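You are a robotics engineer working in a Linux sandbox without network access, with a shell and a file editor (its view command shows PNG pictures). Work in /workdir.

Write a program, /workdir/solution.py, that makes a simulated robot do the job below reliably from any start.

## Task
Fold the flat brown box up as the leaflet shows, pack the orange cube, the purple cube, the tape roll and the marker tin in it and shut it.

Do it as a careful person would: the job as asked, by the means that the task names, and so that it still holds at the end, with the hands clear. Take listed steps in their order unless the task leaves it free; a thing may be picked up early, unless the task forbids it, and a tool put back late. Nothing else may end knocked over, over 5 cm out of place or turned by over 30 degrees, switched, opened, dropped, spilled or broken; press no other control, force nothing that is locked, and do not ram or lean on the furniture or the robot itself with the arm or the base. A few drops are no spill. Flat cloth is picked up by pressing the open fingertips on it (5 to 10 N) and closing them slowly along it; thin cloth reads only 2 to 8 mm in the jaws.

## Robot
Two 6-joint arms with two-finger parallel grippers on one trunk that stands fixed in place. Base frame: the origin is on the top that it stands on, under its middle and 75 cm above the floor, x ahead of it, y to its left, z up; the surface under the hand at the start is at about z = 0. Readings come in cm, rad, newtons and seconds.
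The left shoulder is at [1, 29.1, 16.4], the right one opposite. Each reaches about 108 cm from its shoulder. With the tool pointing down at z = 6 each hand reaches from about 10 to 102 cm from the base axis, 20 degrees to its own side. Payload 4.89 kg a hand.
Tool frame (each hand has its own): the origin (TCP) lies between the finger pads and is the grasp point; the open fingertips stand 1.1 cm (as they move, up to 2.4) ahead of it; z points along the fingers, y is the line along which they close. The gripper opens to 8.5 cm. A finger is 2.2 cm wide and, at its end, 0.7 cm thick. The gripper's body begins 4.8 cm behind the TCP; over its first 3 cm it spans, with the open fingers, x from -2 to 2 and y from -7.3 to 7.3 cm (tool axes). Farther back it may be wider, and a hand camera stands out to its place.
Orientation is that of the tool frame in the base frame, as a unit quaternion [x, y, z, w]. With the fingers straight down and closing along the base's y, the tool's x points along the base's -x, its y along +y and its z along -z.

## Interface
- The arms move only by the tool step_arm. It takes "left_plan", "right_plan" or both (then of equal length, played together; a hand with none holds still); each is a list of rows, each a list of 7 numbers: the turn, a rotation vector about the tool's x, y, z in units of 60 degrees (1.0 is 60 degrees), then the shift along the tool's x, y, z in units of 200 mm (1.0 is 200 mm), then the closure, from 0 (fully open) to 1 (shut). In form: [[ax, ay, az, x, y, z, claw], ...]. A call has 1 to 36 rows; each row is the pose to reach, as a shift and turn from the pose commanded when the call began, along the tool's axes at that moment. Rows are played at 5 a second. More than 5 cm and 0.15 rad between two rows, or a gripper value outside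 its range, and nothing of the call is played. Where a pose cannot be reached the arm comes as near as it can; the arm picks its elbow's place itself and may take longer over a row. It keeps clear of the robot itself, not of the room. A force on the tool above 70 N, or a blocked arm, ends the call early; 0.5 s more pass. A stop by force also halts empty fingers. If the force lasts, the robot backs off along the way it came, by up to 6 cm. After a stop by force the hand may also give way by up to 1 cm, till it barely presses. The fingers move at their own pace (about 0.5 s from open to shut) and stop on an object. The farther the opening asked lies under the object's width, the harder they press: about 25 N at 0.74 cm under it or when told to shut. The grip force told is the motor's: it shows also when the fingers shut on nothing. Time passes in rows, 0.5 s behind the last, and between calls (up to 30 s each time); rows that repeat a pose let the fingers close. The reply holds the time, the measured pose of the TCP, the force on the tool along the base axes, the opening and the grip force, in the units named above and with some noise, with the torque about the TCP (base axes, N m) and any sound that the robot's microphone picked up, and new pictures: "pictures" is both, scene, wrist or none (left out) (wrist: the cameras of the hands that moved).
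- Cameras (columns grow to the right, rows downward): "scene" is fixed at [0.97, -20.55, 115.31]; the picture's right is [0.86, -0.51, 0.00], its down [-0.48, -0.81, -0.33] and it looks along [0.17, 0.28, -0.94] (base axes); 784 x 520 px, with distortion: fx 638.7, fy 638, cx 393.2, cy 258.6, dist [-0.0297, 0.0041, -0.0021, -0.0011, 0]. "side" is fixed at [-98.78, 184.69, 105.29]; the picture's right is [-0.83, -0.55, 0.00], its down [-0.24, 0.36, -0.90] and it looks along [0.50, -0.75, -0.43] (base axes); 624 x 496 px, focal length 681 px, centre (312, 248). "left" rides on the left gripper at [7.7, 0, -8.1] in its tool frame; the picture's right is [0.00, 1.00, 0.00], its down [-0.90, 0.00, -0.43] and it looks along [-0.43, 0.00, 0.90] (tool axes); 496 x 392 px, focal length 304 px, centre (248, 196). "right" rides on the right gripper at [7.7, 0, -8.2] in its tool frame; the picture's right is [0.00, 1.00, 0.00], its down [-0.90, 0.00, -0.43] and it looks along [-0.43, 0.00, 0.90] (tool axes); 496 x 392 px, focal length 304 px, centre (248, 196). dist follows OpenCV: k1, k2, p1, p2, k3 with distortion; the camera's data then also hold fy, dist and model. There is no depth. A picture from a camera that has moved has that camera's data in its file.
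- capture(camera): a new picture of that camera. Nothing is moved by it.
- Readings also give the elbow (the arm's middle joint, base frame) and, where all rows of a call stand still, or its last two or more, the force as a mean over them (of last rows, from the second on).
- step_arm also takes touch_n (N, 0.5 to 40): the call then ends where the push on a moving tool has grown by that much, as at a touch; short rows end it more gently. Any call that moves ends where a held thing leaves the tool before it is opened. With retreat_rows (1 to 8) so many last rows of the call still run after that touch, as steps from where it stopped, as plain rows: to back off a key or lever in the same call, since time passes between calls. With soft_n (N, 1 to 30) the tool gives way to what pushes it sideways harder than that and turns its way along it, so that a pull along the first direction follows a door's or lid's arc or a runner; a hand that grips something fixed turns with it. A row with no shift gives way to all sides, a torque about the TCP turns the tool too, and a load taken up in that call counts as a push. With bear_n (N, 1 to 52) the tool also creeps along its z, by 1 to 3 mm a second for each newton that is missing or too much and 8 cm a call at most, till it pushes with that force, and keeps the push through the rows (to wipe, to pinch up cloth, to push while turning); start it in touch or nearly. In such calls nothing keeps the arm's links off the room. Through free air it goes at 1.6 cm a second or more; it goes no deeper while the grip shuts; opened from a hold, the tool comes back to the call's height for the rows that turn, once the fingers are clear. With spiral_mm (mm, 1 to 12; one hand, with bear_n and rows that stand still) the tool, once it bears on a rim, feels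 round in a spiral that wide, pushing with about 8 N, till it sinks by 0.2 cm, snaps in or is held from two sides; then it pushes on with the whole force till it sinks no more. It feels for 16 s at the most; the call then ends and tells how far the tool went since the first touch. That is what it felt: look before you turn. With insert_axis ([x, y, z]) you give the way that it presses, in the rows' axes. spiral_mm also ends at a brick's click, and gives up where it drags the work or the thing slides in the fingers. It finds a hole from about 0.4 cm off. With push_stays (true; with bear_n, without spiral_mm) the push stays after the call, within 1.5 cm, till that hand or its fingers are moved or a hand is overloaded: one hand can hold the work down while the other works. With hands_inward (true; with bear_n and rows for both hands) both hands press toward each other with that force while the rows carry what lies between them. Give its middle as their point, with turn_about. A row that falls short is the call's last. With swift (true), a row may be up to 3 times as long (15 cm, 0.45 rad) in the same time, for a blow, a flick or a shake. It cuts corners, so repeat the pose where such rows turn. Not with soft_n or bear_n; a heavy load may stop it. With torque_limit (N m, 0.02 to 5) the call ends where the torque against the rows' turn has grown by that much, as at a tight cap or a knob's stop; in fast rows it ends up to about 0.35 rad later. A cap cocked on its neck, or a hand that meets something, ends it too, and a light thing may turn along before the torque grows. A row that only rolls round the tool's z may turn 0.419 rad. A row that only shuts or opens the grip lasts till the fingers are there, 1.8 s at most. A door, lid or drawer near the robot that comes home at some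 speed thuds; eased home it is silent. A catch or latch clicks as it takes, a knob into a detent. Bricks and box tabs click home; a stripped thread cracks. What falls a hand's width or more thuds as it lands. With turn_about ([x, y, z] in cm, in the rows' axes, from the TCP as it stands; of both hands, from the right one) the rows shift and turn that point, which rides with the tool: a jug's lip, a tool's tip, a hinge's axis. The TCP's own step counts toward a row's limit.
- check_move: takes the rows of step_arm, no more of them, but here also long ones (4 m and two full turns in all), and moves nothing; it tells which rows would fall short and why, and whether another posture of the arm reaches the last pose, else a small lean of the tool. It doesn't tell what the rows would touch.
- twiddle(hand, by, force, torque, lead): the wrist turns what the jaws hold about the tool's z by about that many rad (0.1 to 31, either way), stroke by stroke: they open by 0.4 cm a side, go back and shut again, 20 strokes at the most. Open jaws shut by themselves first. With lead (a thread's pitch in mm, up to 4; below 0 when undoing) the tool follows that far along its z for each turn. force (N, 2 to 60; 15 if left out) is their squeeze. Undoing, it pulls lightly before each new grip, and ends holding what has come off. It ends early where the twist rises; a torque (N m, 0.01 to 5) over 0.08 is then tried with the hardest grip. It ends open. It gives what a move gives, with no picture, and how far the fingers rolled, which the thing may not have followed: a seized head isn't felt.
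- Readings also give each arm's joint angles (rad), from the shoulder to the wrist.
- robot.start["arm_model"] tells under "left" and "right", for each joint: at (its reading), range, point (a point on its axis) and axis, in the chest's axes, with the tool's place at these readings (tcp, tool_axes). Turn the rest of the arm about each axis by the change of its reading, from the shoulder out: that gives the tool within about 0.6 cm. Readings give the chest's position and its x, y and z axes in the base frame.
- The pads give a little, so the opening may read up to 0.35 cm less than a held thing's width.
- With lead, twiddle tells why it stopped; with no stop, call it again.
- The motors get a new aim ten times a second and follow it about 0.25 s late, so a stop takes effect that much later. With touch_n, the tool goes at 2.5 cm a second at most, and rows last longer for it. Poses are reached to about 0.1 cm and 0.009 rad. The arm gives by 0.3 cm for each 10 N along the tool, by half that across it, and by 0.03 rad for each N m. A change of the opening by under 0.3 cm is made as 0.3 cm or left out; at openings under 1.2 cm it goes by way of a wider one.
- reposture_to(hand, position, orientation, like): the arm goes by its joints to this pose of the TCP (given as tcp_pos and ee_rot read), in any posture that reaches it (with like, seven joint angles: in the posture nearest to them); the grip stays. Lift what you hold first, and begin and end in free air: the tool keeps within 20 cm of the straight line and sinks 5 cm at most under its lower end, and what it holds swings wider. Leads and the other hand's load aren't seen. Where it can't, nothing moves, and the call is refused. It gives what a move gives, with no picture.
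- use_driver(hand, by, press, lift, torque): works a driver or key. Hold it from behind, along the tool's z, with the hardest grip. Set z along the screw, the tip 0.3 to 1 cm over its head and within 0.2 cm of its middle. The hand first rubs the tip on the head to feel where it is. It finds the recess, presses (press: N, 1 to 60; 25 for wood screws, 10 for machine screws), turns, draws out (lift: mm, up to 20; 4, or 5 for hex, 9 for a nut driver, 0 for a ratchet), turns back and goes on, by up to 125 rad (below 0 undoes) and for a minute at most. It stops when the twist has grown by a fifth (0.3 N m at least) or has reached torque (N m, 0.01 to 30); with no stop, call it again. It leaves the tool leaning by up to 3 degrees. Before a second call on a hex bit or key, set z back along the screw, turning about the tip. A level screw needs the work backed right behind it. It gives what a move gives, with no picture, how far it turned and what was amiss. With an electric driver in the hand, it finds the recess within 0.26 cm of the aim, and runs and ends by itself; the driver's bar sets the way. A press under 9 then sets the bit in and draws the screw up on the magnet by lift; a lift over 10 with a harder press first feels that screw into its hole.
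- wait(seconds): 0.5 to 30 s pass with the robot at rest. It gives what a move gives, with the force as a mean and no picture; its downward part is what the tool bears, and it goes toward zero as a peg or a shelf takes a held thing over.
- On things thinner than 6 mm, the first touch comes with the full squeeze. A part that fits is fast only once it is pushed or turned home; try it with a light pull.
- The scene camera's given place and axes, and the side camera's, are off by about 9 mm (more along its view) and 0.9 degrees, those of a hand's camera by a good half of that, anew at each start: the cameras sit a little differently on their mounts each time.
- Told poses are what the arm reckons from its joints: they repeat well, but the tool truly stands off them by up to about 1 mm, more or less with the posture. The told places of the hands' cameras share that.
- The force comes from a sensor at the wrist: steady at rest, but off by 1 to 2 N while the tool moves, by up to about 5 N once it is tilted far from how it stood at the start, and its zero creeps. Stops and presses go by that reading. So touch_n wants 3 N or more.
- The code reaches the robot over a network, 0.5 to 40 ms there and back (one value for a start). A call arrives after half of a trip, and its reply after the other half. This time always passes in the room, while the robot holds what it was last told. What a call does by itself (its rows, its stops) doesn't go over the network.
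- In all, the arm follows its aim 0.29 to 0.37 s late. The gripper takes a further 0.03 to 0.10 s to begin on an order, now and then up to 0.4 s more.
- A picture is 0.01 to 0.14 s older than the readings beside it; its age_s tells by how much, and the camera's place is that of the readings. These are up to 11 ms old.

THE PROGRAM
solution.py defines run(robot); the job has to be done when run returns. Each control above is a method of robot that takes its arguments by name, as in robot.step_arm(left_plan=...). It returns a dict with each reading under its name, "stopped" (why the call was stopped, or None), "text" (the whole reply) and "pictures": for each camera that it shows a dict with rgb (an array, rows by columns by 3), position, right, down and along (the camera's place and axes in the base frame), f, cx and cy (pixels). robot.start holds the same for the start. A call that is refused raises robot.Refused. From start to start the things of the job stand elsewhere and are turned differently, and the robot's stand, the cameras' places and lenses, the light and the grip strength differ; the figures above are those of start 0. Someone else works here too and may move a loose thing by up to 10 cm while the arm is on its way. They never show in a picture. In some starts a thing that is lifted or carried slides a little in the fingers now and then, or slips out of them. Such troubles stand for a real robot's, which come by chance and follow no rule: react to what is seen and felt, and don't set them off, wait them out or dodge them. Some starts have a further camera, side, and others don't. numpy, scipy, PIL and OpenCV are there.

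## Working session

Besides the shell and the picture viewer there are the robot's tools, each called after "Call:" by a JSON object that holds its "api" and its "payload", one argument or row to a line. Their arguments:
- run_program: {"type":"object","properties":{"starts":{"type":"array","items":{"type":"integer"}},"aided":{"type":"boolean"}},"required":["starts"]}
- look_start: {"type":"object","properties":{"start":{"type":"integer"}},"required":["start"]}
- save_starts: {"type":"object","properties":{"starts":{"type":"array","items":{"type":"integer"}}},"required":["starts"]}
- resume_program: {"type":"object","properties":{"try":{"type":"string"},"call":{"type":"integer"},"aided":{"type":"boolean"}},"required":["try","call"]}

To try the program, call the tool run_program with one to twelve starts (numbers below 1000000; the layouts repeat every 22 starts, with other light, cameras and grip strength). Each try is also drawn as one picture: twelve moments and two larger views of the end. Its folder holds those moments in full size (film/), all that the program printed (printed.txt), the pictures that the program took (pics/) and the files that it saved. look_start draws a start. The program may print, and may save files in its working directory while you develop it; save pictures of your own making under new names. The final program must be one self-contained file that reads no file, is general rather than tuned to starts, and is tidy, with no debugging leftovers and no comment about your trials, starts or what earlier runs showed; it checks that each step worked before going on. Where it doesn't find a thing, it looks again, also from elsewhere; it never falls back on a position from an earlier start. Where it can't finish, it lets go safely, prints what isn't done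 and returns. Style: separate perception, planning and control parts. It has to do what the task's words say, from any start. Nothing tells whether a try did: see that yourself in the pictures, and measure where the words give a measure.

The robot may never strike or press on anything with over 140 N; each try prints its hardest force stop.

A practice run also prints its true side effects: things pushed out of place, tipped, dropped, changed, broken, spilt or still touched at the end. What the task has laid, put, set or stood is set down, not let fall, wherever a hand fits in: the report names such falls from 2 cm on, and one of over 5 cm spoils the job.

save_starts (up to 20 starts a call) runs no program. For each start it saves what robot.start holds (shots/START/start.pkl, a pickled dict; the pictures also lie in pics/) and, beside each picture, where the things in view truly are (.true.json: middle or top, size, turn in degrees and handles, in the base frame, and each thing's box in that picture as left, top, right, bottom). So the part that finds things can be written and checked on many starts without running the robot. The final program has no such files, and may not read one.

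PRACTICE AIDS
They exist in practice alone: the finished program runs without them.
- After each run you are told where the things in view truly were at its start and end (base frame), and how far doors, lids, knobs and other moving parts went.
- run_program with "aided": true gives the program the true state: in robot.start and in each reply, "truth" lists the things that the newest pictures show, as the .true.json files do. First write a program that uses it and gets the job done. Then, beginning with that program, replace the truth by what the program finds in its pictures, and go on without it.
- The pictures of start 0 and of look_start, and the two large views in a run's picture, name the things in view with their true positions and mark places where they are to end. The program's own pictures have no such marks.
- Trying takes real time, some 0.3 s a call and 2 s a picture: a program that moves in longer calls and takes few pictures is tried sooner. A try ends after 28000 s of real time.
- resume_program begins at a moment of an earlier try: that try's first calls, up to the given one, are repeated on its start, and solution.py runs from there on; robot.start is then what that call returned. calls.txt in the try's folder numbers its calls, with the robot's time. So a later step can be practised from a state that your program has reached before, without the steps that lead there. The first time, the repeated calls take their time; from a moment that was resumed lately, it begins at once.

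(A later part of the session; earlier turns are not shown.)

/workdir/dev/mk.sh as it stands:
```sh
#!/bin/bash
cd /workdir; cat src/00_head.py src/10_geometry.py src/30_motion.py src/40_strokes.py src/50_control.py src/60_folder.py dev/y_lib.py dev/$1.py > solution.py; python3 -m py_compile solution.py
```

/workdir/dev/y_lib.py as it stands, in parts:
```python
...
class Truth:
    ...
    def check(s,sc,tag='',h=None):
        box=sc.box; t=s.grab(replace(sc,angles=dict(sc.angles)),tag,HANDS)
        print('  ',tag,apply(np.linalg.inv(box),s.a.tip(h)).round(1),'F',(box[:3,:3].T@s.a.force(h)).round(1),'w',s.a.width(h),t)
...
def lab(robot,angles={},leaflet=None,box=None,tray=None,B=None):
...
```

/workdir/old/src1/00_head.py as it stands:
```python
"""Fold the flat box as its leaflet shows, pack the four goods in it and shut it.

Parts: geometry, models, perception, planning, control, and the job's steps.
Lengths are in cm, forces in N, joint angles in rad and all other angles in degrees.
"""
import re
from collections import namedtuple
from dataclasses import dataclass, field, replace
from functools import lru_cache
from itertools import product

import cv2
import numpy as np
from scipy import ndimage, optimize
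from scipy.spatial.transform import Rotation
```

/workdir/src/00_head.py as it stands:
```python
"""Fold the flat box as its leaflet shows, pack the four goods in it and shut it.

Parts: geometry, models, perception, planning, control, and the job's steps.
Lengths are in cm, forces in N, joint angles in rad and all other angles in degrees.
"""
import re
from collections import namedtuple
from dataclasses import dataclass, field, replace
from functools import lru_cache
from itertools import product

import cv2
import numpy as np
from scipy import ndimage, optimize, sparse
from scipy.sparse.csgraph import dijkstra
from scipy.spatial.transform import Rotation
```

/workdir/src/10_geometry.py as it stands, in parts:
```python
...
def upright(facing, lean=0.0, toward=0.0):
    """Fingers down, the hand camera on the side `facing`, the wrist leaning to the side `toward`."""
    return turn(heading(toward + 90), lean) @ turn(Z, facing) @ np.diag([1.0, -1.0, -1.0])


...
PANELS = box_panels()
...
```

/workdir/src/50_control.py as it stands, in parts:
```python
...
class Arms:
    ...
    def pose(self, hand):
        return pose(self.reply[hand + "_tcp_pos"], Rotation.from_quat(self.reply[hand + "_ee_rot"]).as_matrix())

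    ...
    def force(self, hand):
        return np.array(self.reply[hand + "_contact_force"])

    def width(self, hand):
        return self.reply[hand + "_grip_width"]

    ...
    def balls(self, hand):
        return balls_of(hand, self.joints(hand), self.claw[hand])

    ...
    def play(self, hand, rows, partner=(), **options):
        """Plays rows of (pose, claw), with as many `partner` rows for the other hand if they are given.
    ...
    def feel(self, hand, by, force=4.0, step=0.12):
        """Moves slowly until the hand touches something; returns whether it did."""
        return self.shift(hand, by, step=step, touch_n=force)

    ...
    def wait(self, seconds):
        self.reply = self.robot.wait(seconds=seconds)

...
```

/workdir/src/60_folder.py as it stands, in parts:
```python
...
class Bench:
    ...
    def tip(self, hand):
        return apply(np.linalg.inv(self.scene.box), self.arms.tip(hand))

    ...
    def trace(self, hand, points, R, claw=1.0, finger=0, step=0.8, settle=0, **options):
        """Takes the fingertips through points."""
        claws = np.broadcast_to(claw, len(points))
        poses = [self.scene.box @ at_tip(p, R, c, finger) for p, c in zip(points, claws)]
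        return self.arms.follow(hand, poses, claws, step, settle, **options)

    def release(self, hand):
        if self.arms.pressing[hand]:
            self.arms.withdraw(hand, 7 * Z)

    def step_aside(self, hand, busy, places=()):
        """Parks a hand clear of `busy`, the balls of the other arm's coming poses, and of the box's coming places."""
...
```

Call:
{"api": "run_program", "payload": {
  "starts": [0,11,7],
  "aided": true
}}

```text
start 0: the program crashed; ended at 422 s after 192 calls; force stops 1, the hardest at 70 N; side effects: parcel is still touched; parcel inner is still touched; picture: runs/068_start0/film.png
truly, at the start (base frame, cm): flat brown box middle [12.2, 22.0, 0.2], turned 17.0 degrees; orange cube middle [32.2, -18.1, 2.1], turned -85.0 degrees; flat brown box inside top [12.2, 22.1, 0.3], turned 17.0 degrees; purple cube middle [32.0, -27.5, 2.1], turned -97.0 degrees; tape roll middle [21.8, -17.8, 1.4], turned -92.0 degrees; marker tin middle [21.5, -27.2, 1.9], turned -92.0 degrees; test lamp switch middle [46.7, -41.1, 3.0], turned to 7.0 degrees (shut -7.0, open 7.0); violet test lamp middle [48.6, -38.6, 4.2], turned 142.0 degrees; tracker power switch middle [49.5, -55.0, 5.1], turned to -7.0 degrees (shut -7.0, open 7.0); flat box leaflet middle [50.2, 22.2, 13.3], turned -89.0 degrees; log key middle [49.5, -60.0, 4.8], slid to -0.0 (shut 0.0, open 0.5); calibration key middle [49.5, -65.0, 4.8], slid to -0.0 (shut 0.0, open 0.5); mailer box lid middle [79.0, 5.3, 7.5], turned to -0.0 degrees (shut 0.0, open 125.0); blue marker box middle [71.5, -47.0, 3.4], turned -102.0 degrees; goods tray middle [26.6, -22.6, 0.7], turned -92.0 degrees; large mailer box middle [82.2, 5.2, 4.1], turned -91.0 degrees
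truly, at the end (base frame, cm): flat brown box middle [15.1, 12.1, 0.2], turned 45.0 degrees; flat brown box inside top [15.0, 12.2, 0.3], turned 45.0 degrees; purple cube middle [32.0, -27.5, 2.1], turned -97.0 degrees; tape roll middle [21.8, -17.8, 1.4], turned -92.0 degrees; marker tin middle [21.5, -27.2, 1.9], turned -92.0 degrees; flat brown box inner wall middle [23.7, 3.5, 7.7], turned to 29.8 degrees (shut 90.0, open 0.0); flat brown box wall top middle [23.8, 3.4, 5.0], turned to 1.8 degrees (shut 90.0, open 0.0); flat brown box back wall middle [6.3, 20.8, 0.2], turned to 0.6 degrees (shut 90.0, open 0.0); flat brown box left back ear middle [3.2, 13.9, 3.2], turned to 86.2 degrees (shut 90.0, open 0.0); flat brown box front wall middle [22.9, 4.3, 2.4], turned to 64.1 degrees (shut 90.0, open 0.0); flat brown box right back ear middle [13.0, 24.1, 3.0], turned to 81.3 degrees (shut 90.0, open 0.0); flat brown box right front ear middle [26.9, 9.9, 3.0], turned to 84.5 degrees (shut 90.0, open 0.0); flat brown box left front ear middle [17.1, 0.1, 3.2], turned to 85.0 degrees (shut 90.0, open 0.0); flat brown box left side middle [8.1, 5.0, 2.6], turned to 78.0 degrees (shut 90.0, open 0.0); flat brown box right side middle [22.0, 18.9, 2.6], turned to 82.4 degrees (shut 90.0, open 0.0); flat brown box lid middle [-2.1, 29.3, 0.2], turned to -0.8 degrees (shut 90.0, open 0.0)
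truly, parts that move: test lamp switch turns from -7 (shut) to 7 (open) degrees: 7 at the start, 7 to 7 on the way, 7 at the end; tracker power switch turns from -7 (shut) to 7 (open) degrees: -7 at the start, -7 to -7 on the way, -7 at the end; log key slides from 0 (shut) to 5 (open) mm: -0 at the start, -0 to -0 on the way, -0 at the end; calibration key slides from 0 (shut) to 5 (open) mm: -0 at the start, -0 to -0 on the way, -0 at the end; mailer box lid turns from 0 (shut) to 125 (open) degrees: -0 at the start, -0 to -0 on the way, -0 at the end; flat brown box right side turns from 90 (shut) to 0 (open) degrees: 0 at the start, 0 to 144.2 on the way, 82.4 at the end; flat brown box right front ear turns from 90 (shut) to 0 (open) degrees: -0 at the start, -22.1 to 145.5 on the way, 84.5 at the end; flat brown box right back ear turns from 90 (shut) to 0 (open) degrees: 0 at the start, -22.1 to 144.1 on the way, 81.3 at the end
n left back ear left 3.0 3.0 off 0 z [ 0.  0. -1.] t 339
   peak [-6.7  6.8  2. ] F [ 0.6  0.5 -1.1] w 0.0 BOX=(15.0, 12.1, 0.2, 45.0, 0) LBE=152.3 Lside=78.4
   look LBE=86.3
plan inner right 3.0 2.7 off 0 z [ 0.  0. -1.] t 372
   edge [ -0.01 -21.12   0.02] [-0.1 -2.1 -0.5]
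   edge [  0.02 -21.06   0.04] [-2.2 -8.3 -0.3]
   edge [  0.02 -21.02   0.04] [ -1.6 -11.   -0.4]
   edge [  0.02 -20.97   0.03] [ -1.2 -13.9  -0.6]
   peak [  0.1 -14.2   4. ] F [ 1.6 -2.3  1.4] w 0.0 BOX=(15.1, 12.1, 0.1, 45.0, 0) inner=108.5 rim=11.3
   pinched [  0.  -15.7   2.3] F [ 0.7 -6.2  0. ] w 0.27 BOX=(15.1, 12.0, 0.1, 45.0, 0) front=4.0 inner=80.6 rim=6.2
real 434.09804129600525
Traceback (most recent call last):
  File "solution.py", line 1438, in run
    F.inspect(); job(F)
                 ~~~^^^
  File "solution.py", line 1415, in job
    until(lambda:A['front']<30,lambda a,t:[flap_stroke('inner',a)],inner)
    ~~~~~^^^^^^^^^^^^^^^^^^^^^^^^^^^^^^^^^^^^^^^^^^^^^^^^^^^^^^^^^^^^^^^^
  File "solution.py", line 1408, in until
    do(F.take_up(lambda a:make(a,todo()),claw)); F.eyes.save()
    ~~^^^^^^^^^^^^^^^^^^^^^^^^^^^^^^^^^^^^^^^^^
  File "solution.py", line 1414, in inner
    def inner(p): F.fold_flap(p,.5); F.pull_up_front(p); A.update(front=47,inner=23); F.inspect('inner')
                                     ~~~~~~~~~~~~~~~^^^
  File "solution.py", line 1244, in pull_up_front
    self.trace(hand, [(0, -11.0, 7.8), (0, -12.5, 8), (0, -12.5, 13)], R, [1.0, 0.1, 0.1], step=1.0)
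    ~~~~~~~~~~^^^^^^^^^^^^^^^^^^^^^^^^^^^^^^^^^^^^^^^^^^^^^^^^^^^^^^^^^^^^^^^^^^^^^^^^^^^^^^^^^^^^^^
  File "solution.py", line 1045, in trace
    return self.arms.follow(hand, poses, claws, step, settle, **options)
           ~~~~~~~~~~~~~~~~^^^^^^^^^^^^^^^^^^^^^^^^^^^^^^^^^^^^^^^^^^^^^
  File "solution.py", line 973, in follow
    return self.play(hand, rows[1:] + rows[-1:] * settle, **options)
           ~~~~~~~~~^^^^^^^^^^^^^^^^^^^^^^^^^^^^^^^^^^^^^^^^^^^^^^^^
  File "solution.py", line 956, in play
    raise Failed(f"the {hand} hand's move ended early ({stopped})")
<run_path>.Failed: the right hand's move ended early (stopped in row 3 (left hand): the force on the tool passed its limit at 70 N (the readings are from after the stop); the commanded pose is now the measured one)

start 11: the program crashed; ended at 428 s after 206 calls; force stops 1, the hardest at 70 N; side effects: parcel is still touched; parcel inner is still touched; picture: runs/068_start11/film.png
truly, at the start (base frame, cm): flat brown box middle [9.6, -22.1, 0.2], turned 10.0 degrees; orange cube middle [13.2, -61.8, 2.1], turned -40.0 degrees; flat brown box inside top [9.6, -22.0, 0.3], turned 10.0 degrees; purple cube middle [19.5, -68.7, 2.1], turned -52.0 degrees; tape roll middle [5.4, -68.9, 1.4], turned -47.0 degrees; marker tin middle [11.8, -75.8, 1.9], turned -47.0 degrees; flat box leaflet middle [49.2, -23.0, 13.3], turned -90.0 degrees; small white box middle [48.1, 10.1, 3.4], turned -90.0 degrees; mailer box lid middle [74.0, -39.7, 7.5], turned to -0.0 degrees (shut 0.0, open 125.0); violet test lamp middle [43.6, -83.6, 4.2], turned 142.0 degrees; flat brown box right back ear middle [19.1, -7.8, 0.2], turned to 0.0 degrees (shut 90.0, open 0.0); large mailer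 box middle [77.2, -39.8, 4.1], turned -91.0 degrees; flat brown box right side middle [21.3, -20.0, 0.2], turned to 0.0 degrees (shut 90.0, open 0.0); test lamp switch middle [41.7, -86.1, 3.0], turned to 7.0 degrees (shut -7.0, open 7.0); flat brown box right lid wing middle [15.9, 4.1, 0.2], turned to 0.0 degrees (shut 90.0, open 0.0); flat brown box right front ear middle [23.5, -32.3, 0.2], turned to -0.0 degrees (shut 90.0, open 0.0)
truly, at the end (base frame, cm): flat brown box middle [13.0, -15.9, 0.2], turned 75.0 degrees; orange cube middle [13.2, -61.8, 2.1], turned -40.0 degrees; flat brown box inside top [12.9, -15.8, 0.3], turned 75.0 degrees; purple cube middle [19.5, -68.7, 2.1], turned -52.0 degrees; tape roll middle [5.4, -68.9, 1.4], turned -47.0 degrees; marker tin middle [11.8, -75.8, 1.9], turned -47.0 degrees; flat brown box inner wall middle [26.6, -19.5, 6.9], turned to 4.4 degrees (shut 90.0, open 0.0); flat brown box back wall middle [1.0, -12.7, 0.2], turned to 0.3 degrees (shut 90.0, open 0.0); flat brown box wall top middle [25.9, -19.3, 4.2], turned to 24.0 degrees (shut 90.0, open 0.0); flat brown box right back ear middle [5.2, -6.6, 3.0], turned to 82.5 degrees (shut 90.0, open 0.0); flat brown box front wall middle [24.2, -18.9, 2.0], turned to 48.3 degrees (shut 90.0, open 0.0); flat brown box left back ear middle [1.5, -20.3, 3.2], turned to 81.2 degrees (shut 90.0, open 0.0); flat brown box left front ear middle [20.8, -25.3, 3.2], turned to 83.6 degrees (shut 90.0, open 0.0); flat brown box right front ear middle [24.5, -11.8, 3.0], turned to 81.6 degrees (shut 90.0, open 0.0); flat brown box right side middle [15.6, -6.5, 2.6], turned to 82.0 degrees (shut 90.0, open 0.0); flat brown box left side middle [10.5, -25.5, 2.6], turned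 to 78.1 degrees (shut 90.0, open 0.0)
truly, parts that move: mailer box lid turns from 0 (shut) to 125 (open) degrees: -0 at the start, -0 to -0 on the way, -0 at the end; flat brown box right back ear turns from 90 (shut) to 0 (open) degrees: 0 at the start, -21 to 146.6 on the way, 82.5 at the end; flat brown box right side turns from 90 (shut) to 0 (open) degrees: 0 at the start, 0 to 143.8 on the way, 82 at the end; test lamp switch turns from -7 (shut) to 7 (open) degrees: 7 at the start, 7 to 7 on the way, 7 at the end; flat brown box right lid wing turns from 90 (shut) to 0 (open) degrees: 0 at the start, 0 to 0.1 on the way, 0.1 at the end; flat brown box right front ear turns from 90 (shut) to 0 (open) degrees: -0 at the start, -21 to 144.8 on the way, 81.6 at the end; table scale tare button slides from 0 (shut) to 2 (open) mm: -0 at the start, -0 to -0 on the way, -0 at the end; flat brown box back wall turns from 90 (shut) to 0 (open) degrees: -0 at the start, -0.1 to 2.7 on the way, 0.3 at the end
E=147.9 Lside=78.6
   look BOX=(15.0, -14.2, 0.2, 90.0, 0) LFE=83.6
  move to [ 13. -16.] 75.0 for inner 3.0
   look BOX=(13.0, -16.1, 0.2, 75.0, 0)
plan inner left 2.9 2.9 off 0 z [ 0.  0. -1.] t 375
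   edge [  0.   -20.95   0.04] [-1.1 -4.  -0.4]
   edge [  0.01 -20.91   0.04] [ 1.  -7.7  0.3]
   edge [  0.02 -20.86   0.02] [ -0.7 -11.5   0. ]
   edge [  0.04 -20.83   0.03] [ -0.9 -12.8  -0.4]
   edge [  0.05 -20.78   0.07] [ -0.2 -14.8  -0.6]
   peak [ -0.  -14.3   4.9] F [ 6.9  2.1 23.5] w 0.0 BOX=(13.0, -15.9, 0.1, 75.0, 0) inner=17.2 rim=89.8
   pinched [  0.  -15.2   2.1] F [0.8 8.5 0.9] w 0.31 BOX=(13.0, -15.8, 0.1, 75.0, 0) rim=69.9
real 432.5773274898529
Traceback (most recent call last):
  File "solution.py", line 1438, in run
    F.inspect(); job(F)
                 ~~~^^^
  File "solution.py", line 1415, in job
    until(lambda:A['front']<30,lambda a,t:[flap_stroke('inner',a)],inner)
    ~~~~~^^^^^^^^^^^^^^^^^^^^^^^^^^^^^^^^^^^^^^^^^^^^^^^^^^^^^^^^^^^^^^^^
  File "solution.py", line 1408, in until
    do(F.take_up(lambda a:make(a,todo()),claw)); F.eyes.save()
    ~~^^^^^^^^^^^^^^^^^^^^^^^^^^^^^^^^^^^^^^^^^
  File "solution.py", line 1414, in inner
    def inner(p): F.fold_flap(p,.5); F.pull_up_front(p); A.update(front=47,inner=23); F.inspect('inner')
                                     ~~~~~~~~~~~~~~~^^^
  File "solution.py", line 1244, in pull_up_front
    self.trace(hand, [(0, -11.0, 7.8), (0, -12.5, 8), (0, -12.5, 13)], R, [1.0, 0.1, 0.1], step=1.0)
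    ~~~~~~~~~~^^^^^^^^^^^^^^^^^^^^^^^^^^^^^^^^^^^^^^^^^^^^^^^^^^^^^^^^^^^^^^^^^^^^^^^^^^^^^^^^^^^^^^
  File "solution.py", line 1045, in trace
    return self.arms.follow(hand, poses, claws, step, settle, **options)
           ~~~~~~~~~~~~~~~~^^^^^^^^^^^^^^^^^^^^^^^^^^^^^^^^^^^^^^^^^^^^^
  File "solution.py", line 973, in follow
    return self.play(hand, rows[1:] + rows[-1:] * settle, **options)
           ~~~~~~~~~^^^^^^^^^^^^^^^^^^^^^^^^^^^^^^^^^^^^^^^^^^^^^^^^
  File "solution.py", line 956, in play
    raise Failed(f"the {hand} hand's move ended early ({stopped})")
<run_path>.Failed: the left hand's move ended early (stopped in row 4 (right hand): the force on the tool passed its limit at 70 N (the readings are from after the stop); the commanded pose is now the measured one)

start 7: the program crashed; ended at 814 s after 407 calls; force stops 0; side effects: none; picture: runs/068_start7/film.png
truly, at the start (base frame, cm): flat brown box middle [8.7, -21.5, 0.2], turned -16.0 degrees; orange cube middle [5.0, -70.9, 2.1], turned 72.0 degrees; flat brown box inside top [8.7, -21.3, 0.3], turned -16.0 degrees; purple cube middle [9.0, -62.4, 2.1], turned 60.0 degrees; tape roll middle [14.4, -75.4, 1.4], turned 65.0 degrees; marker tin middle [18.5, -66.9, 1.9], turned 65.0 degrees; violet test lamp middle [43.6, -83.6, 4.2], turned 142.0 degrees; test lamp switch middle [41.7, -86.1, 3.0], turned to 7.0 degrees (shut -7.0, open 7.0); flat box leaflet middle [44.6, -21.9, 13.3], turned -72.0 degrees; small white box middle [48.1, 10.1, 3.4], turned -90.0 degrees; flat brown box right lid wing middle [26.1, -0.9, 0.2], turned to 0.0 degrees (shut 90.0, open 0.0); flat brown box right back ear middle [23.6, -13.0, 0.2], turned to 0.0 degrees (shut 90.0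, open 0.0); tracker power switch middle [44.5, -100.0, 5.1], turned to -7.0 degrees (shut -7.0, open 7.0); flat brown box lid middle [15.6, 1.9, 0.2], turned to 0.0 degrees (shut 90.0, open 0.0); blue marker box middle [66.5, -92.0, 3.4], turned -102.0 degrees; goods tray middle [11.9, -69.0, 0.7], turned 65.0 degrees
truly, at the end (base frame, cm): flat brown box middle [26.3, -17.6, 0.2], turned 10.0 degrees; orange cube middle [5.0, -70.9, 2.1], turned 72.0 degrees; flat brown box inside top [26.2, -17.4, 0.3], turned 10.0 degrees; purple cube middle [9.0, -62.4, 2.1], turned 60.0 degrees; tape roll middle [14.4, -75.4, 1.4], turned 65.0 degrees; marker tin middle [18.5, -66.9, 1.9], turned 65.0 degrees; flat brown box left lid wing middle [12.3, -0.6, 11.2], turned to 0.9 degrees (shut 90.0, open 0.0); flat brown box lid flap middle [22.7, 3.8, 19.5], turned to 104.3 degrees (shut 90.0, open 0.0); flat brown box lid middle [23.1, 1.1, 10.9], turned to 29.2 degrees (shut 90.0, open 0.0); flat brown box left back ear middle [18.1, -8.9, 2.7], turned to 84.1 degrees (shut 90.0, open 0.0); flat brown box left side middle [17.0, -19.1, 2.7], turned to 89.4 degrees (shut 90.0, open 0.0); flat brown box right lid wing middle [33.9, 2.7, 11.4], turned to 13.7 degrees (shut 90.0, open 0.0); flat brown box back wall middle [24.3, -5.6, 1.4], turned to 30.7 degrees (shut 90.0, open 0.0); flat brown box right back ear middle [31.2, -6.7, 2.7], turned to 83.5 degrees (shut 90.0, open 0.0); flat brown box left front ear middle [21.4, -28.1, 2.7], turned to 89.6 degrees (shut 90.0, open 0.0); flat brown box wall top middle [27.8, -27.0, 5.2], turned to 89.1 degrees (shut 90.0, open 0.0)
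truly, parts that move: test lamp switch turns from -7 (shut) to 7 (open) degrees: 7 at the start, 7 to 7 on the way, 7 at the end; flat brown box right lid wing turns from 90 (shut) to 0 (open) degrees: 0 at the start, 0 to 30 on the way, 13.7 at the end; flat brown box right back ear turns from 90 (shut) to 0 (open) degrees: 0 at the start, -19 to 147.4 on the way, 83.5 at the end; tracker power switch turns from -7 (shut) to 7 (open) degrees: -7 at the start, -7 to -7 on the way, -7 at the end; flat brown box lid turns from 90 (shut) to 0 (open) degrees: 0 at the start, -0.3 to 89 on the way, 29.2 at the end; log key slides from 0 (shut) to 5 (open) mm: -0 at the start, -0 to -0 on the way, -0 at the end; table scale tare button slides from 0 (shut) to 2 (open) mm: -0 at the start, -0 to -0 on the way, -0 at the end; flat brown box lid flap turns from 90 (shut) to 0 (open) degrees: 0 at the start, 0 to 172 on the way, 104.3 at the end
 10.4 18.9] F [1.2 0.9 0.2] w 0.0 BOX=(12.7, -12.8, 0.7, -18.0, 3)
       0.73 [-0.16, 0.07, -0.34]
   wing [11.4  9.3 18.9] F [ 4.1  1.5 -0.3] w 0.0 BOX=(11.5, -12.5, 0.7, -22.0, 3) Rwing=11.3
       0.84 [-0.14, 0.11, -0.58]
   wing [10.3  8.3 19. ] F [9.1 0.2 1.3] w 0.0 BOX=(10.1, -12.1, 0.7, -27.0, 2) Rwing=18.5
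       1.21 [-0.1, 0.12, -0.64]
   wing [ 7.4  8.9 19.3] F [33.4 -6.8  6.4] w 0.0 BOX=(9.1, -13.0, 2.3, -33.0, 7) Rwing=29.9 back=39.6 lid=46.2
       1.76 [0.02, 0.45, -0.82]
   wing [-12.1  11.7  19. ] F [-0.6  1.6  0.1] w 0.0 BOX=(20.8, -16.1, 1.2, 4.0, 6) Rwing=13.7 lid=37.8
       0.59 [-0.15, 0.14, 0.2]
   wing [-12.   10.5  19. ] F [-2.8  1.5 -0.4] w 0.0 BOX=(22.4, -16.0, 1.2, 10.0, 6) Lwing=3.2
       0.59 [-0.14, -0.05, 0.3]
   wing [-11.6   9.4  19. ] F [-6.3  3.3  0.5] w 0.0 BOX=(24.0, -15.7, 1.3, 14.0, 7) Lwing=6.8
       0.77 [-0.22, -0.21, 0.62]
   wing [-10.4   8.4  19. ] F [-14.2   2.2   2.4] w 0.0 BOX=(26.1, -14.4, 2.2, 20.0, 9) lid=43.5
       1.21 [-0.25, -0.35, 0.72]
   wing [-7.3  8.9 18.5] F [-28.5  -6.3  -7.9] w 0.0 BOX=(31.2, -11.6, 5.4, 26.0, 23) Lwing=1.7 back=46.4 lid=50.7
       1.56 [-0.3, -0.17, 0.73]
   look BOX=(26.3, -17.6, 0.2, 10.0, 0) RBE=83.5 back=30.7 flap=104.3 lid=29.2
  move to [ 21. -25.] 20.0 for lid 2.6
real 903.8641488552094
Traceback (most recent call last):
  File "solution.py", line 1438, in run
    F.inspect(); job(F)
                 ~~~^^^
  File "solution.py", line 1427, in job
    until(wings,lambda a,t:[lid_stroke(a,t)],lid,claw_for(2.8))
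    ~~~~~^^^^^^^^^^^^^^^^^^^^^^^^^^^^^^^^^^^^^^^^^^^^^^^^^^^^^^
  File "solution.py", line 1408, in until
    do(F.take_up(lambda a:make(a,todo()),claw)); F.eyes.save()
       ~~~~~~~~~^^^^^^^^^^^^^^^^^^^^^^^^^^^^^^
  File "solution.py", line 1171, in take_up
    self.slide(table.way_to(goal[1]))
    ~~~~~~~~~~^^^^^^^^^^^^^^^^^^^^^^^
  File "solution.py", line 1131, in slide
    self.step_aside(other(hand), balls_of(hand, joints_for(hand, poses[::3]), claw), way[:count:3])
    ~~~~~~~~~~~~~~~^^^^^^^^^^^^^^^^^^^^^^^^^^^^^^^^^^^^^^^^^^^^^^^^^^^^^^^^^^^^^^^^^^^^^^^^^^^^^^^^
  File "solution.py", line 1064, in step_aside
    raise Failed(f"the {hand} arm has no free way to step aside")
<run_path>.Failed: the right arm has no free way to step aside
```

```bash
cd /workdir; for s in 0 11; do grep -v "^  File\|^    [a-z~^]" runs/068_start$s/printed.txt | cut -c1-170 | head -52; echo ======; done
```

```text
plan right side right 3.0 2.4 off -5 z [ 0.  0. -1.] t 59
   edge [15.12 -4.99  0.02] [ 4.2 -0.9  2. ]
   edge [15.07 -4.99  0.02] [ 8.  -0.9  0.9]
   edge [15.   -4.98  0.02] [12.3  1.2  0.3]
   edge [14.98 -5.    0.03] [13.7  1.1  0.2]
   peak [ 6.7 -5.   2.6] F [ 3.1 -1.8  8.4] w 0.0 BOX=(12.3, 21.8, 0.2, 17.0, 0) RBE=-22.1 RFE=-22.1 Rside=144.2
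   look BOX=(12.4, 21.9, 0.2, 18.0, 0) RBE=-8.2 RFE=-8.2 Rside=84.2
  move to [17. 20.] 35.0 for left side 2.7
   look BOX=(17.0, 20.0, 0.2, 34.0, 0)
plan left side left 2.7 2.1 off 0 z [ 0.  0. -1.] t 132
   edge [-14.58   0.01   0.02] [-4.3  1.3  1.5]
   edge [-14.55   0.04   0.04] [-8.   0.2 -0.8]
   edge [-14.43   0.02   0.03] [-12.8   1.5  -0.1]
   edge [-14.38   0.02   0.02] [-13.4   2.5   2.2]
   edge [-14.3    0.05   0.05] [-15.5   0.7  -0.9]
   peak [-6.6 -0.1  2.5] F [-1.9  2.   9.4] w 0.0 BOX=(17.0, 21.0, 0.1, 35.0, 0) LBE=-12.5 LFE=-12.5 Lside=140.6
   look BOX=(16.8, 20.8, 0.2, 35.0, 0) LBE=-0.5 LFE=-0.4 Lside=82.2
plan left front ear right 2.7 2.4 off 0 z [ 0.  0. -1.] t 189
   peak [-6.5 -6.4  2.1] F [0.8 0.1 0.1] w 0.0 BOX=(16.8, 20.8, 0.1, 35.0, 0) LFE=150.1 Lside=77.5
   look BOX=(16.7, 20.8, 0.2, 35.0, 0) LFE=85.0
plan right front ear right 3.0 2.4 off 0 z [ 0.  0. -1.] t 226
   peak [ 6.  -6.7  2. ] F [-0.5 -0.4 -0.6] w 0.0 BOX=(16.8, 20.9, 0.1, 35.0, 0) RFE=145.3
   look BOX=(16.8, 21.0, 0.2, 35.0, 0) RFE=82.2 Rside=80.6
  move to [26. 21.] 5.0 for right back ear 3.0
   look BOX=(25.9, 20.8, 0.2, 6.0, 0) LBE=-4.2 Lside=71.0 Rside=84.5
plan right back ear left 2.6 2.6 off 0 z [ 0.  0. -1.] t 280
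   peak [6.  6.8 2. ] F [-0.6  1.  -1. ] w 0.0 BOX=(26.0, 20.9, 0.2, 5.0, 0) RBE=144.1
   look RBE=81.4 Rside=81.3
  move to [15. 12.] 45.0 for left back ear 3.0
   look BOX=(15.0, 12.0, 0.2, 45.0, 0) Rside=84.7
plan left back ear left 3.0 3.0 off 0 z [ 0.  0. -1.] t 339
   peak [-6.7  6.8  2. ] F [ 0.6  0.5 -1.1] w 0.0 BOX=(15.0, 12.1, 0.2, 45.0, 0) LBE=152.3 Lside=78.4
   look LBE=86.3
plan inner right 3.0 2.7 off 0 z [ 0.  0. -1.] t 372
   edge [ -0.01 -21.12   0.02] [-0.1 -2.1 -0.5]
   edge [  0.02 -21.06   0.04] [-2.2 -8.3 -0.3]
   edge [  0.02 -21.02   0.04] [ -1.6 -11.   -0.4]
   edge [  0.02 -20.97   0.03] [ -1.2 -13.9  -0.6]
   peak [  0.1 -14.2   4. ] F [ 1.6 -2.3  1.4] w 0.0 BOX=(15.1, 12.1, 0.1, 45.0, 0) inner=108.5 rim=11.3
   pinched [  0.  -15.7   2.3] F [ 0.7 -6.2  0. ] w 0.27 BOX=(15.1, 12.0, 0.1, 45.0, 0) front=4.0 inner=80.6 rim=6.2
real 434.09804129600525
Traceback (most recent call last):
<run_path>.Failed: the right hand's move ended early (stopped in row 3 (left hand): the force on the tool passed its limit at 70 N (the readings are from after the stop);
======
plan right side left 3.0 2.4 off 5 z [ 0.  0. -1.] t 57
   edge [14.97  5.    0.05] [ 3.7  0.7 -0.8]
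   edge [14.9   5.    0.07] [ 8.   0.5 -0.6]
   edge [14.85  5.    0.03] [12.3  0.8  0.6]
   edge [14.84  5.    0.06] [13.8  0.5 -0.7]
   peak [6.6 4.9 2.6] F [ 1.7  0.7 10.7] w 0.0 BOX=(9.6, -22.1, 0.1, 10.0, 0) RBE=-21.0 RFE=-21.0 Rside=143.8
   look BOX=(9.7, -22.2, 0.2, 10.0, 0) RBE=-7.3 RFE=-7.4 Rside=83.9
  move to [ 17. -17.] -20.0 for left side 2.7
   look BOX=(17.0, -16.9, 0.2, -20.0, 0)
plan left side right 2.7 2.1 off 0 z [ 0.  0. -1.] t 121
   edge [-14.64  -0.01   0.04] [-3.5 -1.6 -0.6]
   edge [-14.54  -0.     0.04] [-9.3 -0.3 -0.8]
   edge [-14.46  -0.03   0.04] [-12.5   0.1  -0.9]
   edge [-14.39  -0.04   0.04] [-13.6  -1.5  -0.1]
   peak [-6.5  0.   2.6] F [-1.6 -1.   9.5] w 0.0 BOX=(17.2, -17.9, 0.1, -20.0, 0) LBE=-12.9 LFE=-12.9 Lside=140.8
   look BOX=(17.0, -17.8, 0.2, -21.0, 0) LBE=-0.3 LFE=-0.3 Lside=82.3
plan right back ear left 2.9 2.6 off 0 z [ 0.  0. -1.] t 168
   peak [6.1 6.8 2. ] F [0.1 0.7 0.5] w 0.0 RBE=146.5 Rside=81.3
   look RBE=82.7
plan left back ear left 1.3 1.0 off 0 z [ 0.  0. -1.] t 202
   peak [-6.1  6.7  2. ] F [0.1 1.1 0.6] w 0.0 BOX=(17.0, -17.9, 0.2, -20.0, 0) LBE=144.7
   look LBE=81.6
  move to [ 22. -14.] 0.0 for right front ear 3.0
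   look BOX=(21.9, -14.2, 0.2, 0.0, 0) Rside=84.2
plan right front ear right 3.0 3.0 off 0 z [ 0.  0. -1.] t 256
   peak [ 6.  -6.7  2. ] F [0.  0.3 0.1] w 0.0 BOX=(22.0, -14.3, 0.1, 0.0, 0) RFE=144.7
   look BOX=(22.0, -14.3, 0.2, 0.0, 0) RFE=81.6
  move to [ 15. -14.] 90.0 for left front ear 3.0
   look BOX=(14.9, -14.1, 0.2, 90.0, 0)
plan left front ear right 3.0 3.0 off 0 z [ 0.  0. -1.] t 323
   peak [-6.3 -6.7  2. ] F [ 0.5 -0.8  0.2] w 0.0 BOX=(15.0, -14.2, 0.1, 90.0, 0) LFE=147.9 Lside=78.6
   look BOX=(15.0, -14.2, 0.2, 90.0, 0) LFE=83.6
  move to [ 13. -16.] 75.0 for inner 3.0
   look BOX=(13.0, -16.1, 0.2, 75.0, 0)
plan inner left 2.9 2.9 off 0 z [ 0.  0. -1.] t 375
   edge [  0.   -20.95   0.04] [-1.1 -4.  -0.4]
   edge [  0.01 -20.91   0.04] [ 1.  -7.7  0.3]
   edge [  0.02 -20.86   0.02] [ -0.7 -11.5   0. ]
   edge [  0.04 -20.83   0.03] [ -0.9 -12.8  -0.4]
   edge [  0.05 -20.78   0.07] [ -0.2 -14.8  -0.6]
   peak [ -0.  -14.3   4.9] F [ 6.9  2.1 23.5] w 0.0 BOX=(13.0, -15.9, 0.1, 75.0, 0) inner=17.2 rim=89.8
   pinched [  0.  -15.2   2.1] F [0.8 8.5 0.9] w 0.31 BOX=(13.0, -15.8, 0.1, 75.0, 0) rim=69.9
real 432.5773274898529
Traceback (most recent call last):
<run_path>.Failed: the left hand's move ended early (stopped in row 4 (right hand): the force on the tool passed its limit at 70 N (the readings are from after the stop);
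======
```

```bash
cd /workdir; grep -v "^  File\|^    [a-z~^]" runs/068_start7/printed.txt | cut -c1-190 | head -120
```

```text
  move to [ 11. -18.] 5.0 for right side 3.0
   look BOX=(9.4, -19.5, 0.2, -13.0, 0)
plan right side left 1.9 1.7 off 5 z [ 0.  0. -1.] t 82
   edge [14.89  5.05  0.04] [3.7 0.6 0.1]
   edge [14.87  5.03  0.03] [7.9 1.  0.4]
   edge [14.8   5.05  0.04] [12.3  1.3 -0.6]
   edge [14.79  5.05  0.04] [12.5  1.4 -0.3]
   edge [14.79  5.05  0.04] [13.6  1.4 -0.9]
   peak [6.7 4.9 2.6] F [ 1.7 -0.2  9.8] w 0.0 BOX=(9.4, -19.4, 0.1, -13.0, 0) RBE=-19.0 RFE=-21.6 Rside=143.0
   look BOX=(9.4, -19.4, 0.2, -13.0, 0) RBE=-6.0 RFE=-9.1 Rside=83.5
  move to [21. 18.] 85.0 for left side 2.7
   look BOX=(20.9, 18.0, 0.2, 85.0, 0)
plan left side right 2.7 2.1 off 0 z [ 0.  0. -1.] t 172
   edge [-14.97  -0.05   0.01] [-4.8  0.8  1.9]
   edge [-14.91  -0.02   0.04] [-9.1  0.7  1.3]
   edge [-14.87  -0.05   0.03] [-12.9   0.8   2. ]
   edge [-14.83  -0.05   0.03] [-15.9   0.6   3.7]
   peak [-6.5 -0.   2.5] F [-3.4  0.9  9.6] w 0.0 BOX=(20.9, 18.0, 0.1, 85.0, 0) LBE=-22.2 LFE=-22.2 Lside=144.2
   look BOX=(20.7, 18.1, 0.2, 85.0, 0) Lside=84.2
plan right front ear left 3.0 3.0 off 0 z [ 0.  0. -1.] t 218
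   confirm LBE=-8.3
   peak [ 6.  -6.8  2. ] F [-0.2 -0.4  0.3] w 0.0 BOX=(20.8, 18.1, 0.1, 85.0, 0) RFE=144.8 Rside=80.9
   look BOX=(20.8, 18.1, 0.2, 85.0, 0) LFE=-8.3 RFE=81.6
plan left front ear right 3.0 2.4 off 0 z [ 0.  0. -1.] t 248
   peak [-6.  -6.8  2. ] F [ 0.7 -0.8 -0.5] w 0.0 BOX=(21.1, 18.2, 0.1, 85.0, 0) LFE=147.1
   look BOX=(21.1, 18.3, 0.2, 85.0, 0) LFE=82.9 Lside=80.8
  move to [12.  7.] 100.0 for right back ear 3.0
   look BOX=(12.0, 6.9, 0.2, 100.0, 0) Lside=84.5
plan right back ear left 2.8 2.8 off 0 z [ 0.  0. -1.] t 308
   peak [6.3 6.8 2. ] F [-0.   0.5 -0.1] w 0.0 BOX=(12.1, 6.9, 0.2, 100.0, 0) RBE=147.1
   look BOX=(12.0, 6.9, 0.2, 100.0, 0) RBE=82.9
  move to [12. 16.] 60.0 for left back ear 3.0
   look BOX=(12.0, 16.0, 0.2, 60.0, 0) Rside=84.0
plan left back ear left 3.0 3.0 off 0 z [ 0.  0. -1.] t 371
   peak [-6.   6.7  2. ] F [1.5 0.8 0.3] w 0.0 BOX=(12.1, 16.1, 0.2, 60.0, 0) LBE=146.1 Lside=81.9
   look LBE=82.3
plan inner right 3.0 2.7 off 0 z [ 0.  0. -1.] t 405
   edge [  0.02 -20.99   0.01] [ 0.9 -4.2  1. ]
   edge [  0.04 -20.93   0.05] [ 1.  -9.9 -1.1]
   edge [  0.03 -20.92   0.02] [  0.4 -11.1   0.3]
   edge [  0.04 -20.88   0.04] [ -0.6 -14.4  -0.9]
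   peak [  0.1 -14.2   4.1] F [ 1.1 -2.6  1.7] w 0.0 BOX=(12.1, 16.0, 0.1, 60.0, 0) inner=103.5 rim=15.4
   pinched [  0.  -15.6   2.3] F [ 2.3 -1.7 -1. ] w 0.33 front=2.6 inner=77.3 rim=10.3
   look BOX=(12.2, 16.1, 0.2, 60.0, 0) front=46.6 inner=20.4 rim=5.6
plan roll left 2.7 1.4 off 5 z [-0.2  0.  -1. ] t 458
   arc [ 5.  -6.8  5.8] F [-0.1 -0.6  5.3] w 0.0 BOX=(12.1, 16.3, 0.1, 60.0, 0) LFE=92.3 RFE=92.3 Rside=80.4 front=90.8 inner=79.6 rim=16.3
   down [ 4.8 -8.   2.4] F [-8.5 17.  18.2] w 6.4 BOX=(12.2, 16.3, 0.1, 60.0, 0) LFE=89.4 RFE=89.4 inner=107.2 rim=20.1
   pinch [ 5.  -9.   2.4] F [ 0.6  9.1 15.5] w 2.16 BOX=(12.3, 16.3, 0.1, 60.0, 0) Lside=86.1 Rside=86.1 inner=113.3 rim=43.1
   pinched [ 5.  -9.6  2. ] F [0.6 0.1 0. ] w 0.92 BOX=(12.3, 16.2, 0.2, 60.0, 0) inner=121.1 rim=58.3
   ratchet [-5.9 -9.5  5.2] F [-10.2   0.7  44. ] w 0.0 Lside=89.3 Rside=89.3 inner=90.5 rim=90.1
   ratchet [-5.8 -9.5  5.2] F [-9.2  0.6 43.2] w 0.0 BOX=(12.4, 16.2, 0.2, 60.0, 0)
   ratchet [-5.8 -9.5  5.2] F [-6.7  1.2 45. ] w 0.0 BOX=(12.4, 16.3, 0.2, 60.0, 0)
   look BOX=(12.4, 16.2, 0.2, 60.0, 0)
  move to [ 11. -16.] -20.0 for flap 3.0
   look BOX=(11.1, -16.0, 0.2, -20.0, 0)
plan flap left 3.0 3.0 off 0 z [ 0.  0. -1.] t 555
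   edge [ 0.   38.48  0.03] [0.2 4.7 0. ]
   edge [-0.02 38.45  0.04] [1.1 9.9 0.2]
   edge [ 0.01 38.4   0.04] [ 0.6 14.1  0. ]
   peak [ 0.1 33.2  3.6] F [-0.8 -1.7 16. ] w 0.0 BOX=(11.1, -16.0, 0.1, -20.0, 0) flap=109.2
   look BOX=(11.1, -16.0, 0.2, -20.0, 0) flap=61.0
  move to [ 14. -11.] -20.0 for swing 3.0
   look BOX=(14.0, -11.0, 0.2, -20.0, 0)
plan swing left 3.0 3.0 off 0 z [ 0.  0. -1.] t 620
   on [-0.  36.4  1.9] F [0.5 3.2 1.6] w 2.73 BOX=(14.1, -11.0, 0.2, -20.0, 0) flap=95.0
   ridden [-0.1 15.1 18.6] F [0.7 1.1 4.6] w 3.04 lid=86.0
   look BOX=(14.0, -11.0, 0.2, -20.0, 0) flap=61.3 lid=38.9
  move to [ 17. -10.] -5.0 for lid 1.9
   look BOX=(17.0, -10.0, 0.2, -5.0, 0)
plan lid left 1.9 0.7 off 0 z [-0.2  0.  -1. ] t 708
   on [ 0.  30.6 13. ] F [0.5 2.8 2. ] w 2.79 BOX=(17.1, -10.0, 0.2, -5.0, 0) flap=98.3
   ridden [-0.  15.2 18.6] F [1.1 1.3 4.6] w 3.12 lid=85.7
   grip 0.73 13.5
   back up [ 0.   9.4 21.1] F [ 2.2  3.7 -2.9] w 1.36 BOX=(17.1, -9.9, 0.2, -5.0, 0) flap=160.0 lid=10.1
   wing [12.1 11.7 18.9] F [-0.3  1.6 -0.1] w 0.0 BOX=(13.8, -13.5, 0.7, -13.0, 3) LBE=86.2 RBE=86.3 Rwing=6.1 back=48.9 flap=172.0 lid=32.4
       0.68 [-0.2, 0.05, -0.34]
   wing [11.9 10.4 18.9] F [1.2 0.9 0.2] w 0.0 BOX=(12.7, -12.8, 0.7, -18.0, 3)
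       0.73 [-0.16, 0.07, -0.34]
   wing [11.4  9.3 18.9] F [ 4.1  1.5 -0.3] w 0.0 BOX=(11.5, -12.5, 0.7, -22.0, 3) Rwing=11.3
       0.84 [-0.14, 0.11, -0.58]
   wing [10.3  8.3 19. ] F [9.1 0.2 1.3] w 0.0 BOX=(10.1, -12.1, 0.7, -27.0, 2) Rwing=18.5
       1.21 [-0.1, 0.12, -0.64]
   wing [ 7.4  8.9 19.3] F [33.4 -6.8  6.4] w 0.0 BOX=(9.1, -13.0, 2.3, -33.0, 7) Rwing=29.9 back=39.6 lid=46.2
       1.76 [0.02, 0.45, -0.82]
   wing [-12.1  11.7  19. ] F [-0.6  1.6  0.1] w 0.0 BOX=(20.8, -16.1, 1.2, 4.0, 6) Rwing=13.7 lid=37.8
       0.59 [-0.15, 0.14, 0.2]
   wing [-12.   10.5  19. ] F [-2.8  1.5 -0.4] w 0.0 BOX=(22.4, -16.0, 1.2, 10.0, 6) Lwing=3.2
       0.59 [-0.14, -0.05, 0.3]
   wing [-11.6   9.4  19. ] F [-6.3  3.3  0.5] w 0.0 BOX=(24.0, -15.7, 1.3, 14.0, 7) Lwing=6.8
       0.77 [-0.22, -0.21, 0.62]
   wing [-10.4   8.4  19. ] F [-14.2   2.2   2.4] w 0.0 BOX=(26.1, -14.4, 2.2, 20.0, 9) lid=43.5
       1.21 [-0.25, -0.35, 0.72]
   wing [-7.3  8.9 18.5] F [-28.5  -6.3  -7.9] w 0.0 BOX=(31.2, -11.6, 5.4, 26.0, 23) Lwing=1.7 back=46.4 lid=50.7
       1.56 [-0.3, -0.17, 0.73]
   look BOX=(26.3, -17.6, 0.2, 10.0, 0) RBE=83.5 back=30.7 flap=104.3 lid=29.2
  move to [ 21. -25.] 20.0 for lid 2.6
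real 903.8641488552094
Traceback (most recent call last):
<run_path>.Failed: the right arm has no free way to step aside
```

```bash
cd /workdir; tail -22 runs/068_start0/calls.txt | tr '\n' ';'
```

```text
171 382.8 s step_arm;172 385.0 s step_arm;173 387.7 s step_arm;174 389.9 s step_arm;175 392.2 s step_arm;176 395.0 s step_arm;177 396.4 s step_arm;178 397.7 s step_arm;179 399.0 s step_arm;180 400.4 s step_arm;181 406.7 s step_arm;182 407.8 s wait;183 407.8 s capture;184 407.8 s capture;185 410.4 s step_arm;186 412.3 s step_arm;187 414.9 s step_arm;188 414.9 s capture;189 415.0 s capture;190 418.5 s step_arm;191 421.1 s wait;192 422.2 s step_arm;
```

View /workdir/runs/068_start0/film.png

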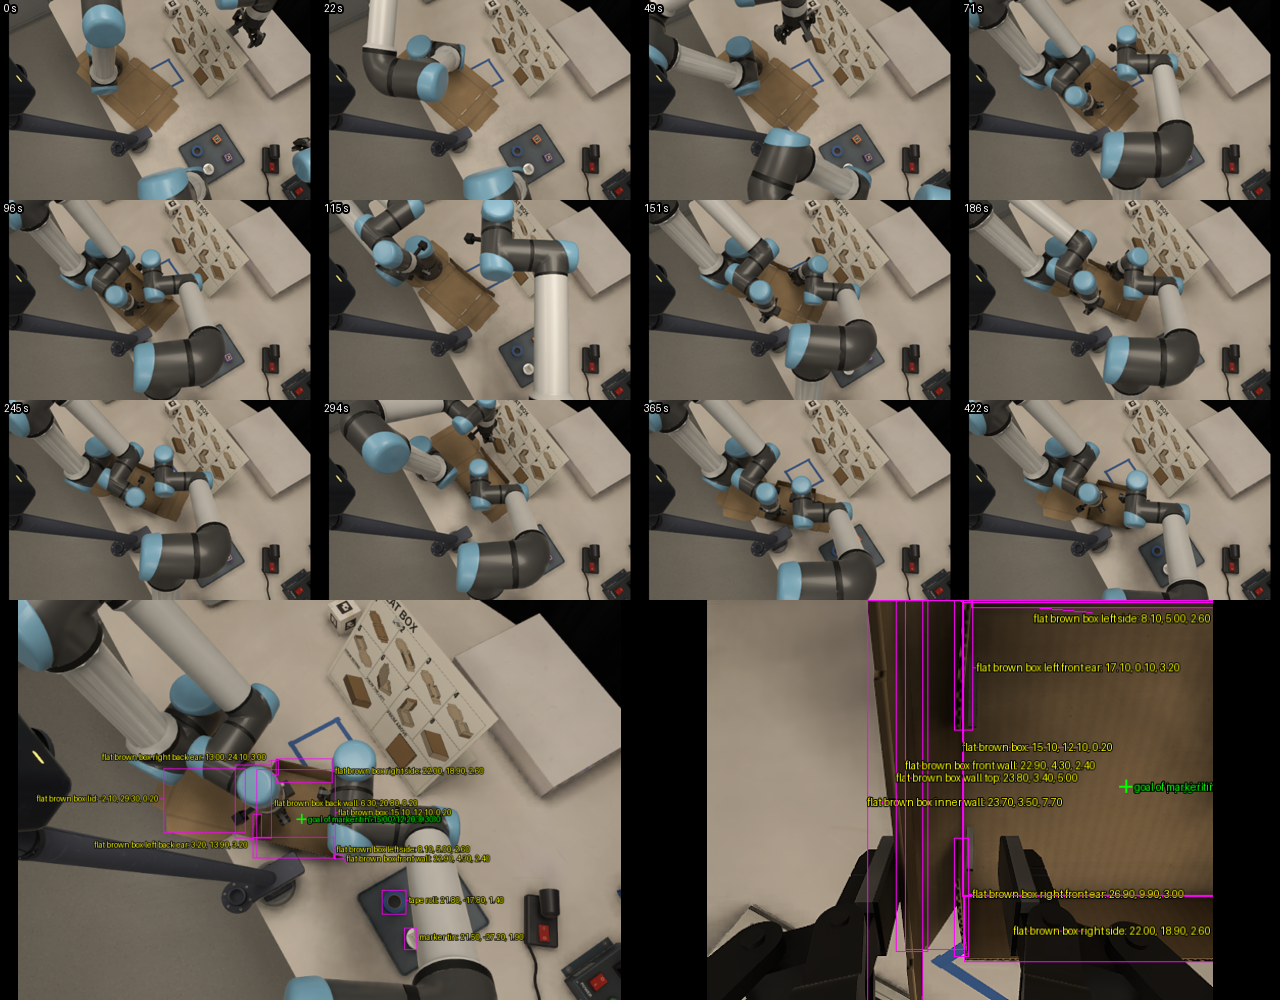

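```bash
cd /workdir; cat > dev/z2.py <<'E'
def run(robot):
    F,a,sc,E=lab(robot,dict({n:83 for n in PANELS if 'ear' in n or 'side' in n},front=90,inner=0),(50.2,22.2,-89),(15.1,12.1,45),(26.6,-22.6,-92),B=False)
    a.claw={'left':1.0,'right':1.0}; a.pressing['left']=50
    R=(np.linalg.inv(sc.box)@a.pose('right'))[:3,:3]
    pr=lambda t:print(t,F.tip('right').round(2),a.force('right'),'|',F.tip('left').round(2),a.force('left'),a.width('right'))
    pr('start')
    F.trace('right',[(0,-11,7.8)],R); pr('back')
    for c in (.9,.8,.6,.4,.1):
        F.trace('right',[(0,-11-1.5*(1-c),7.8)],R,c); pr(c)
    F.trace('right',[(0,-12.5,13)],R,.1)
    F.release('left')
    F.step_aside('right',[a.balls('left')])
    for axis in (False,True):
        Rl=upright(np.degrees(np.arctan2(*(np.linalg.inv(sc.box)@a.pose('left'))[1::-1,0])),24,90)
        F.trace('left',[(0,0,7)],Rl); F.trace('left',[(0,0,1.1)],Rl,step=1.5); a.feel('left',-1.6*Z)
        opt=dict(insert_axis=list(a.aim['left'][:3,:3].T@-Z)) if axis else {}
        try: a.play('left',[(a.aim['left'],1.0)]*10,bear_n=50,push_stays=True,**opt)
        except robot.Refused as e: print('refused',e); break
        print(axis,a.reply['text'][:300]); a.aim['left']=a.pose('left'); pr('pressed'); a.wait(3); pr('later'); E.check(sc,'pin','left'); F.release('left')
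E
dev/mk.sh z2
```

```text
(no output)
```

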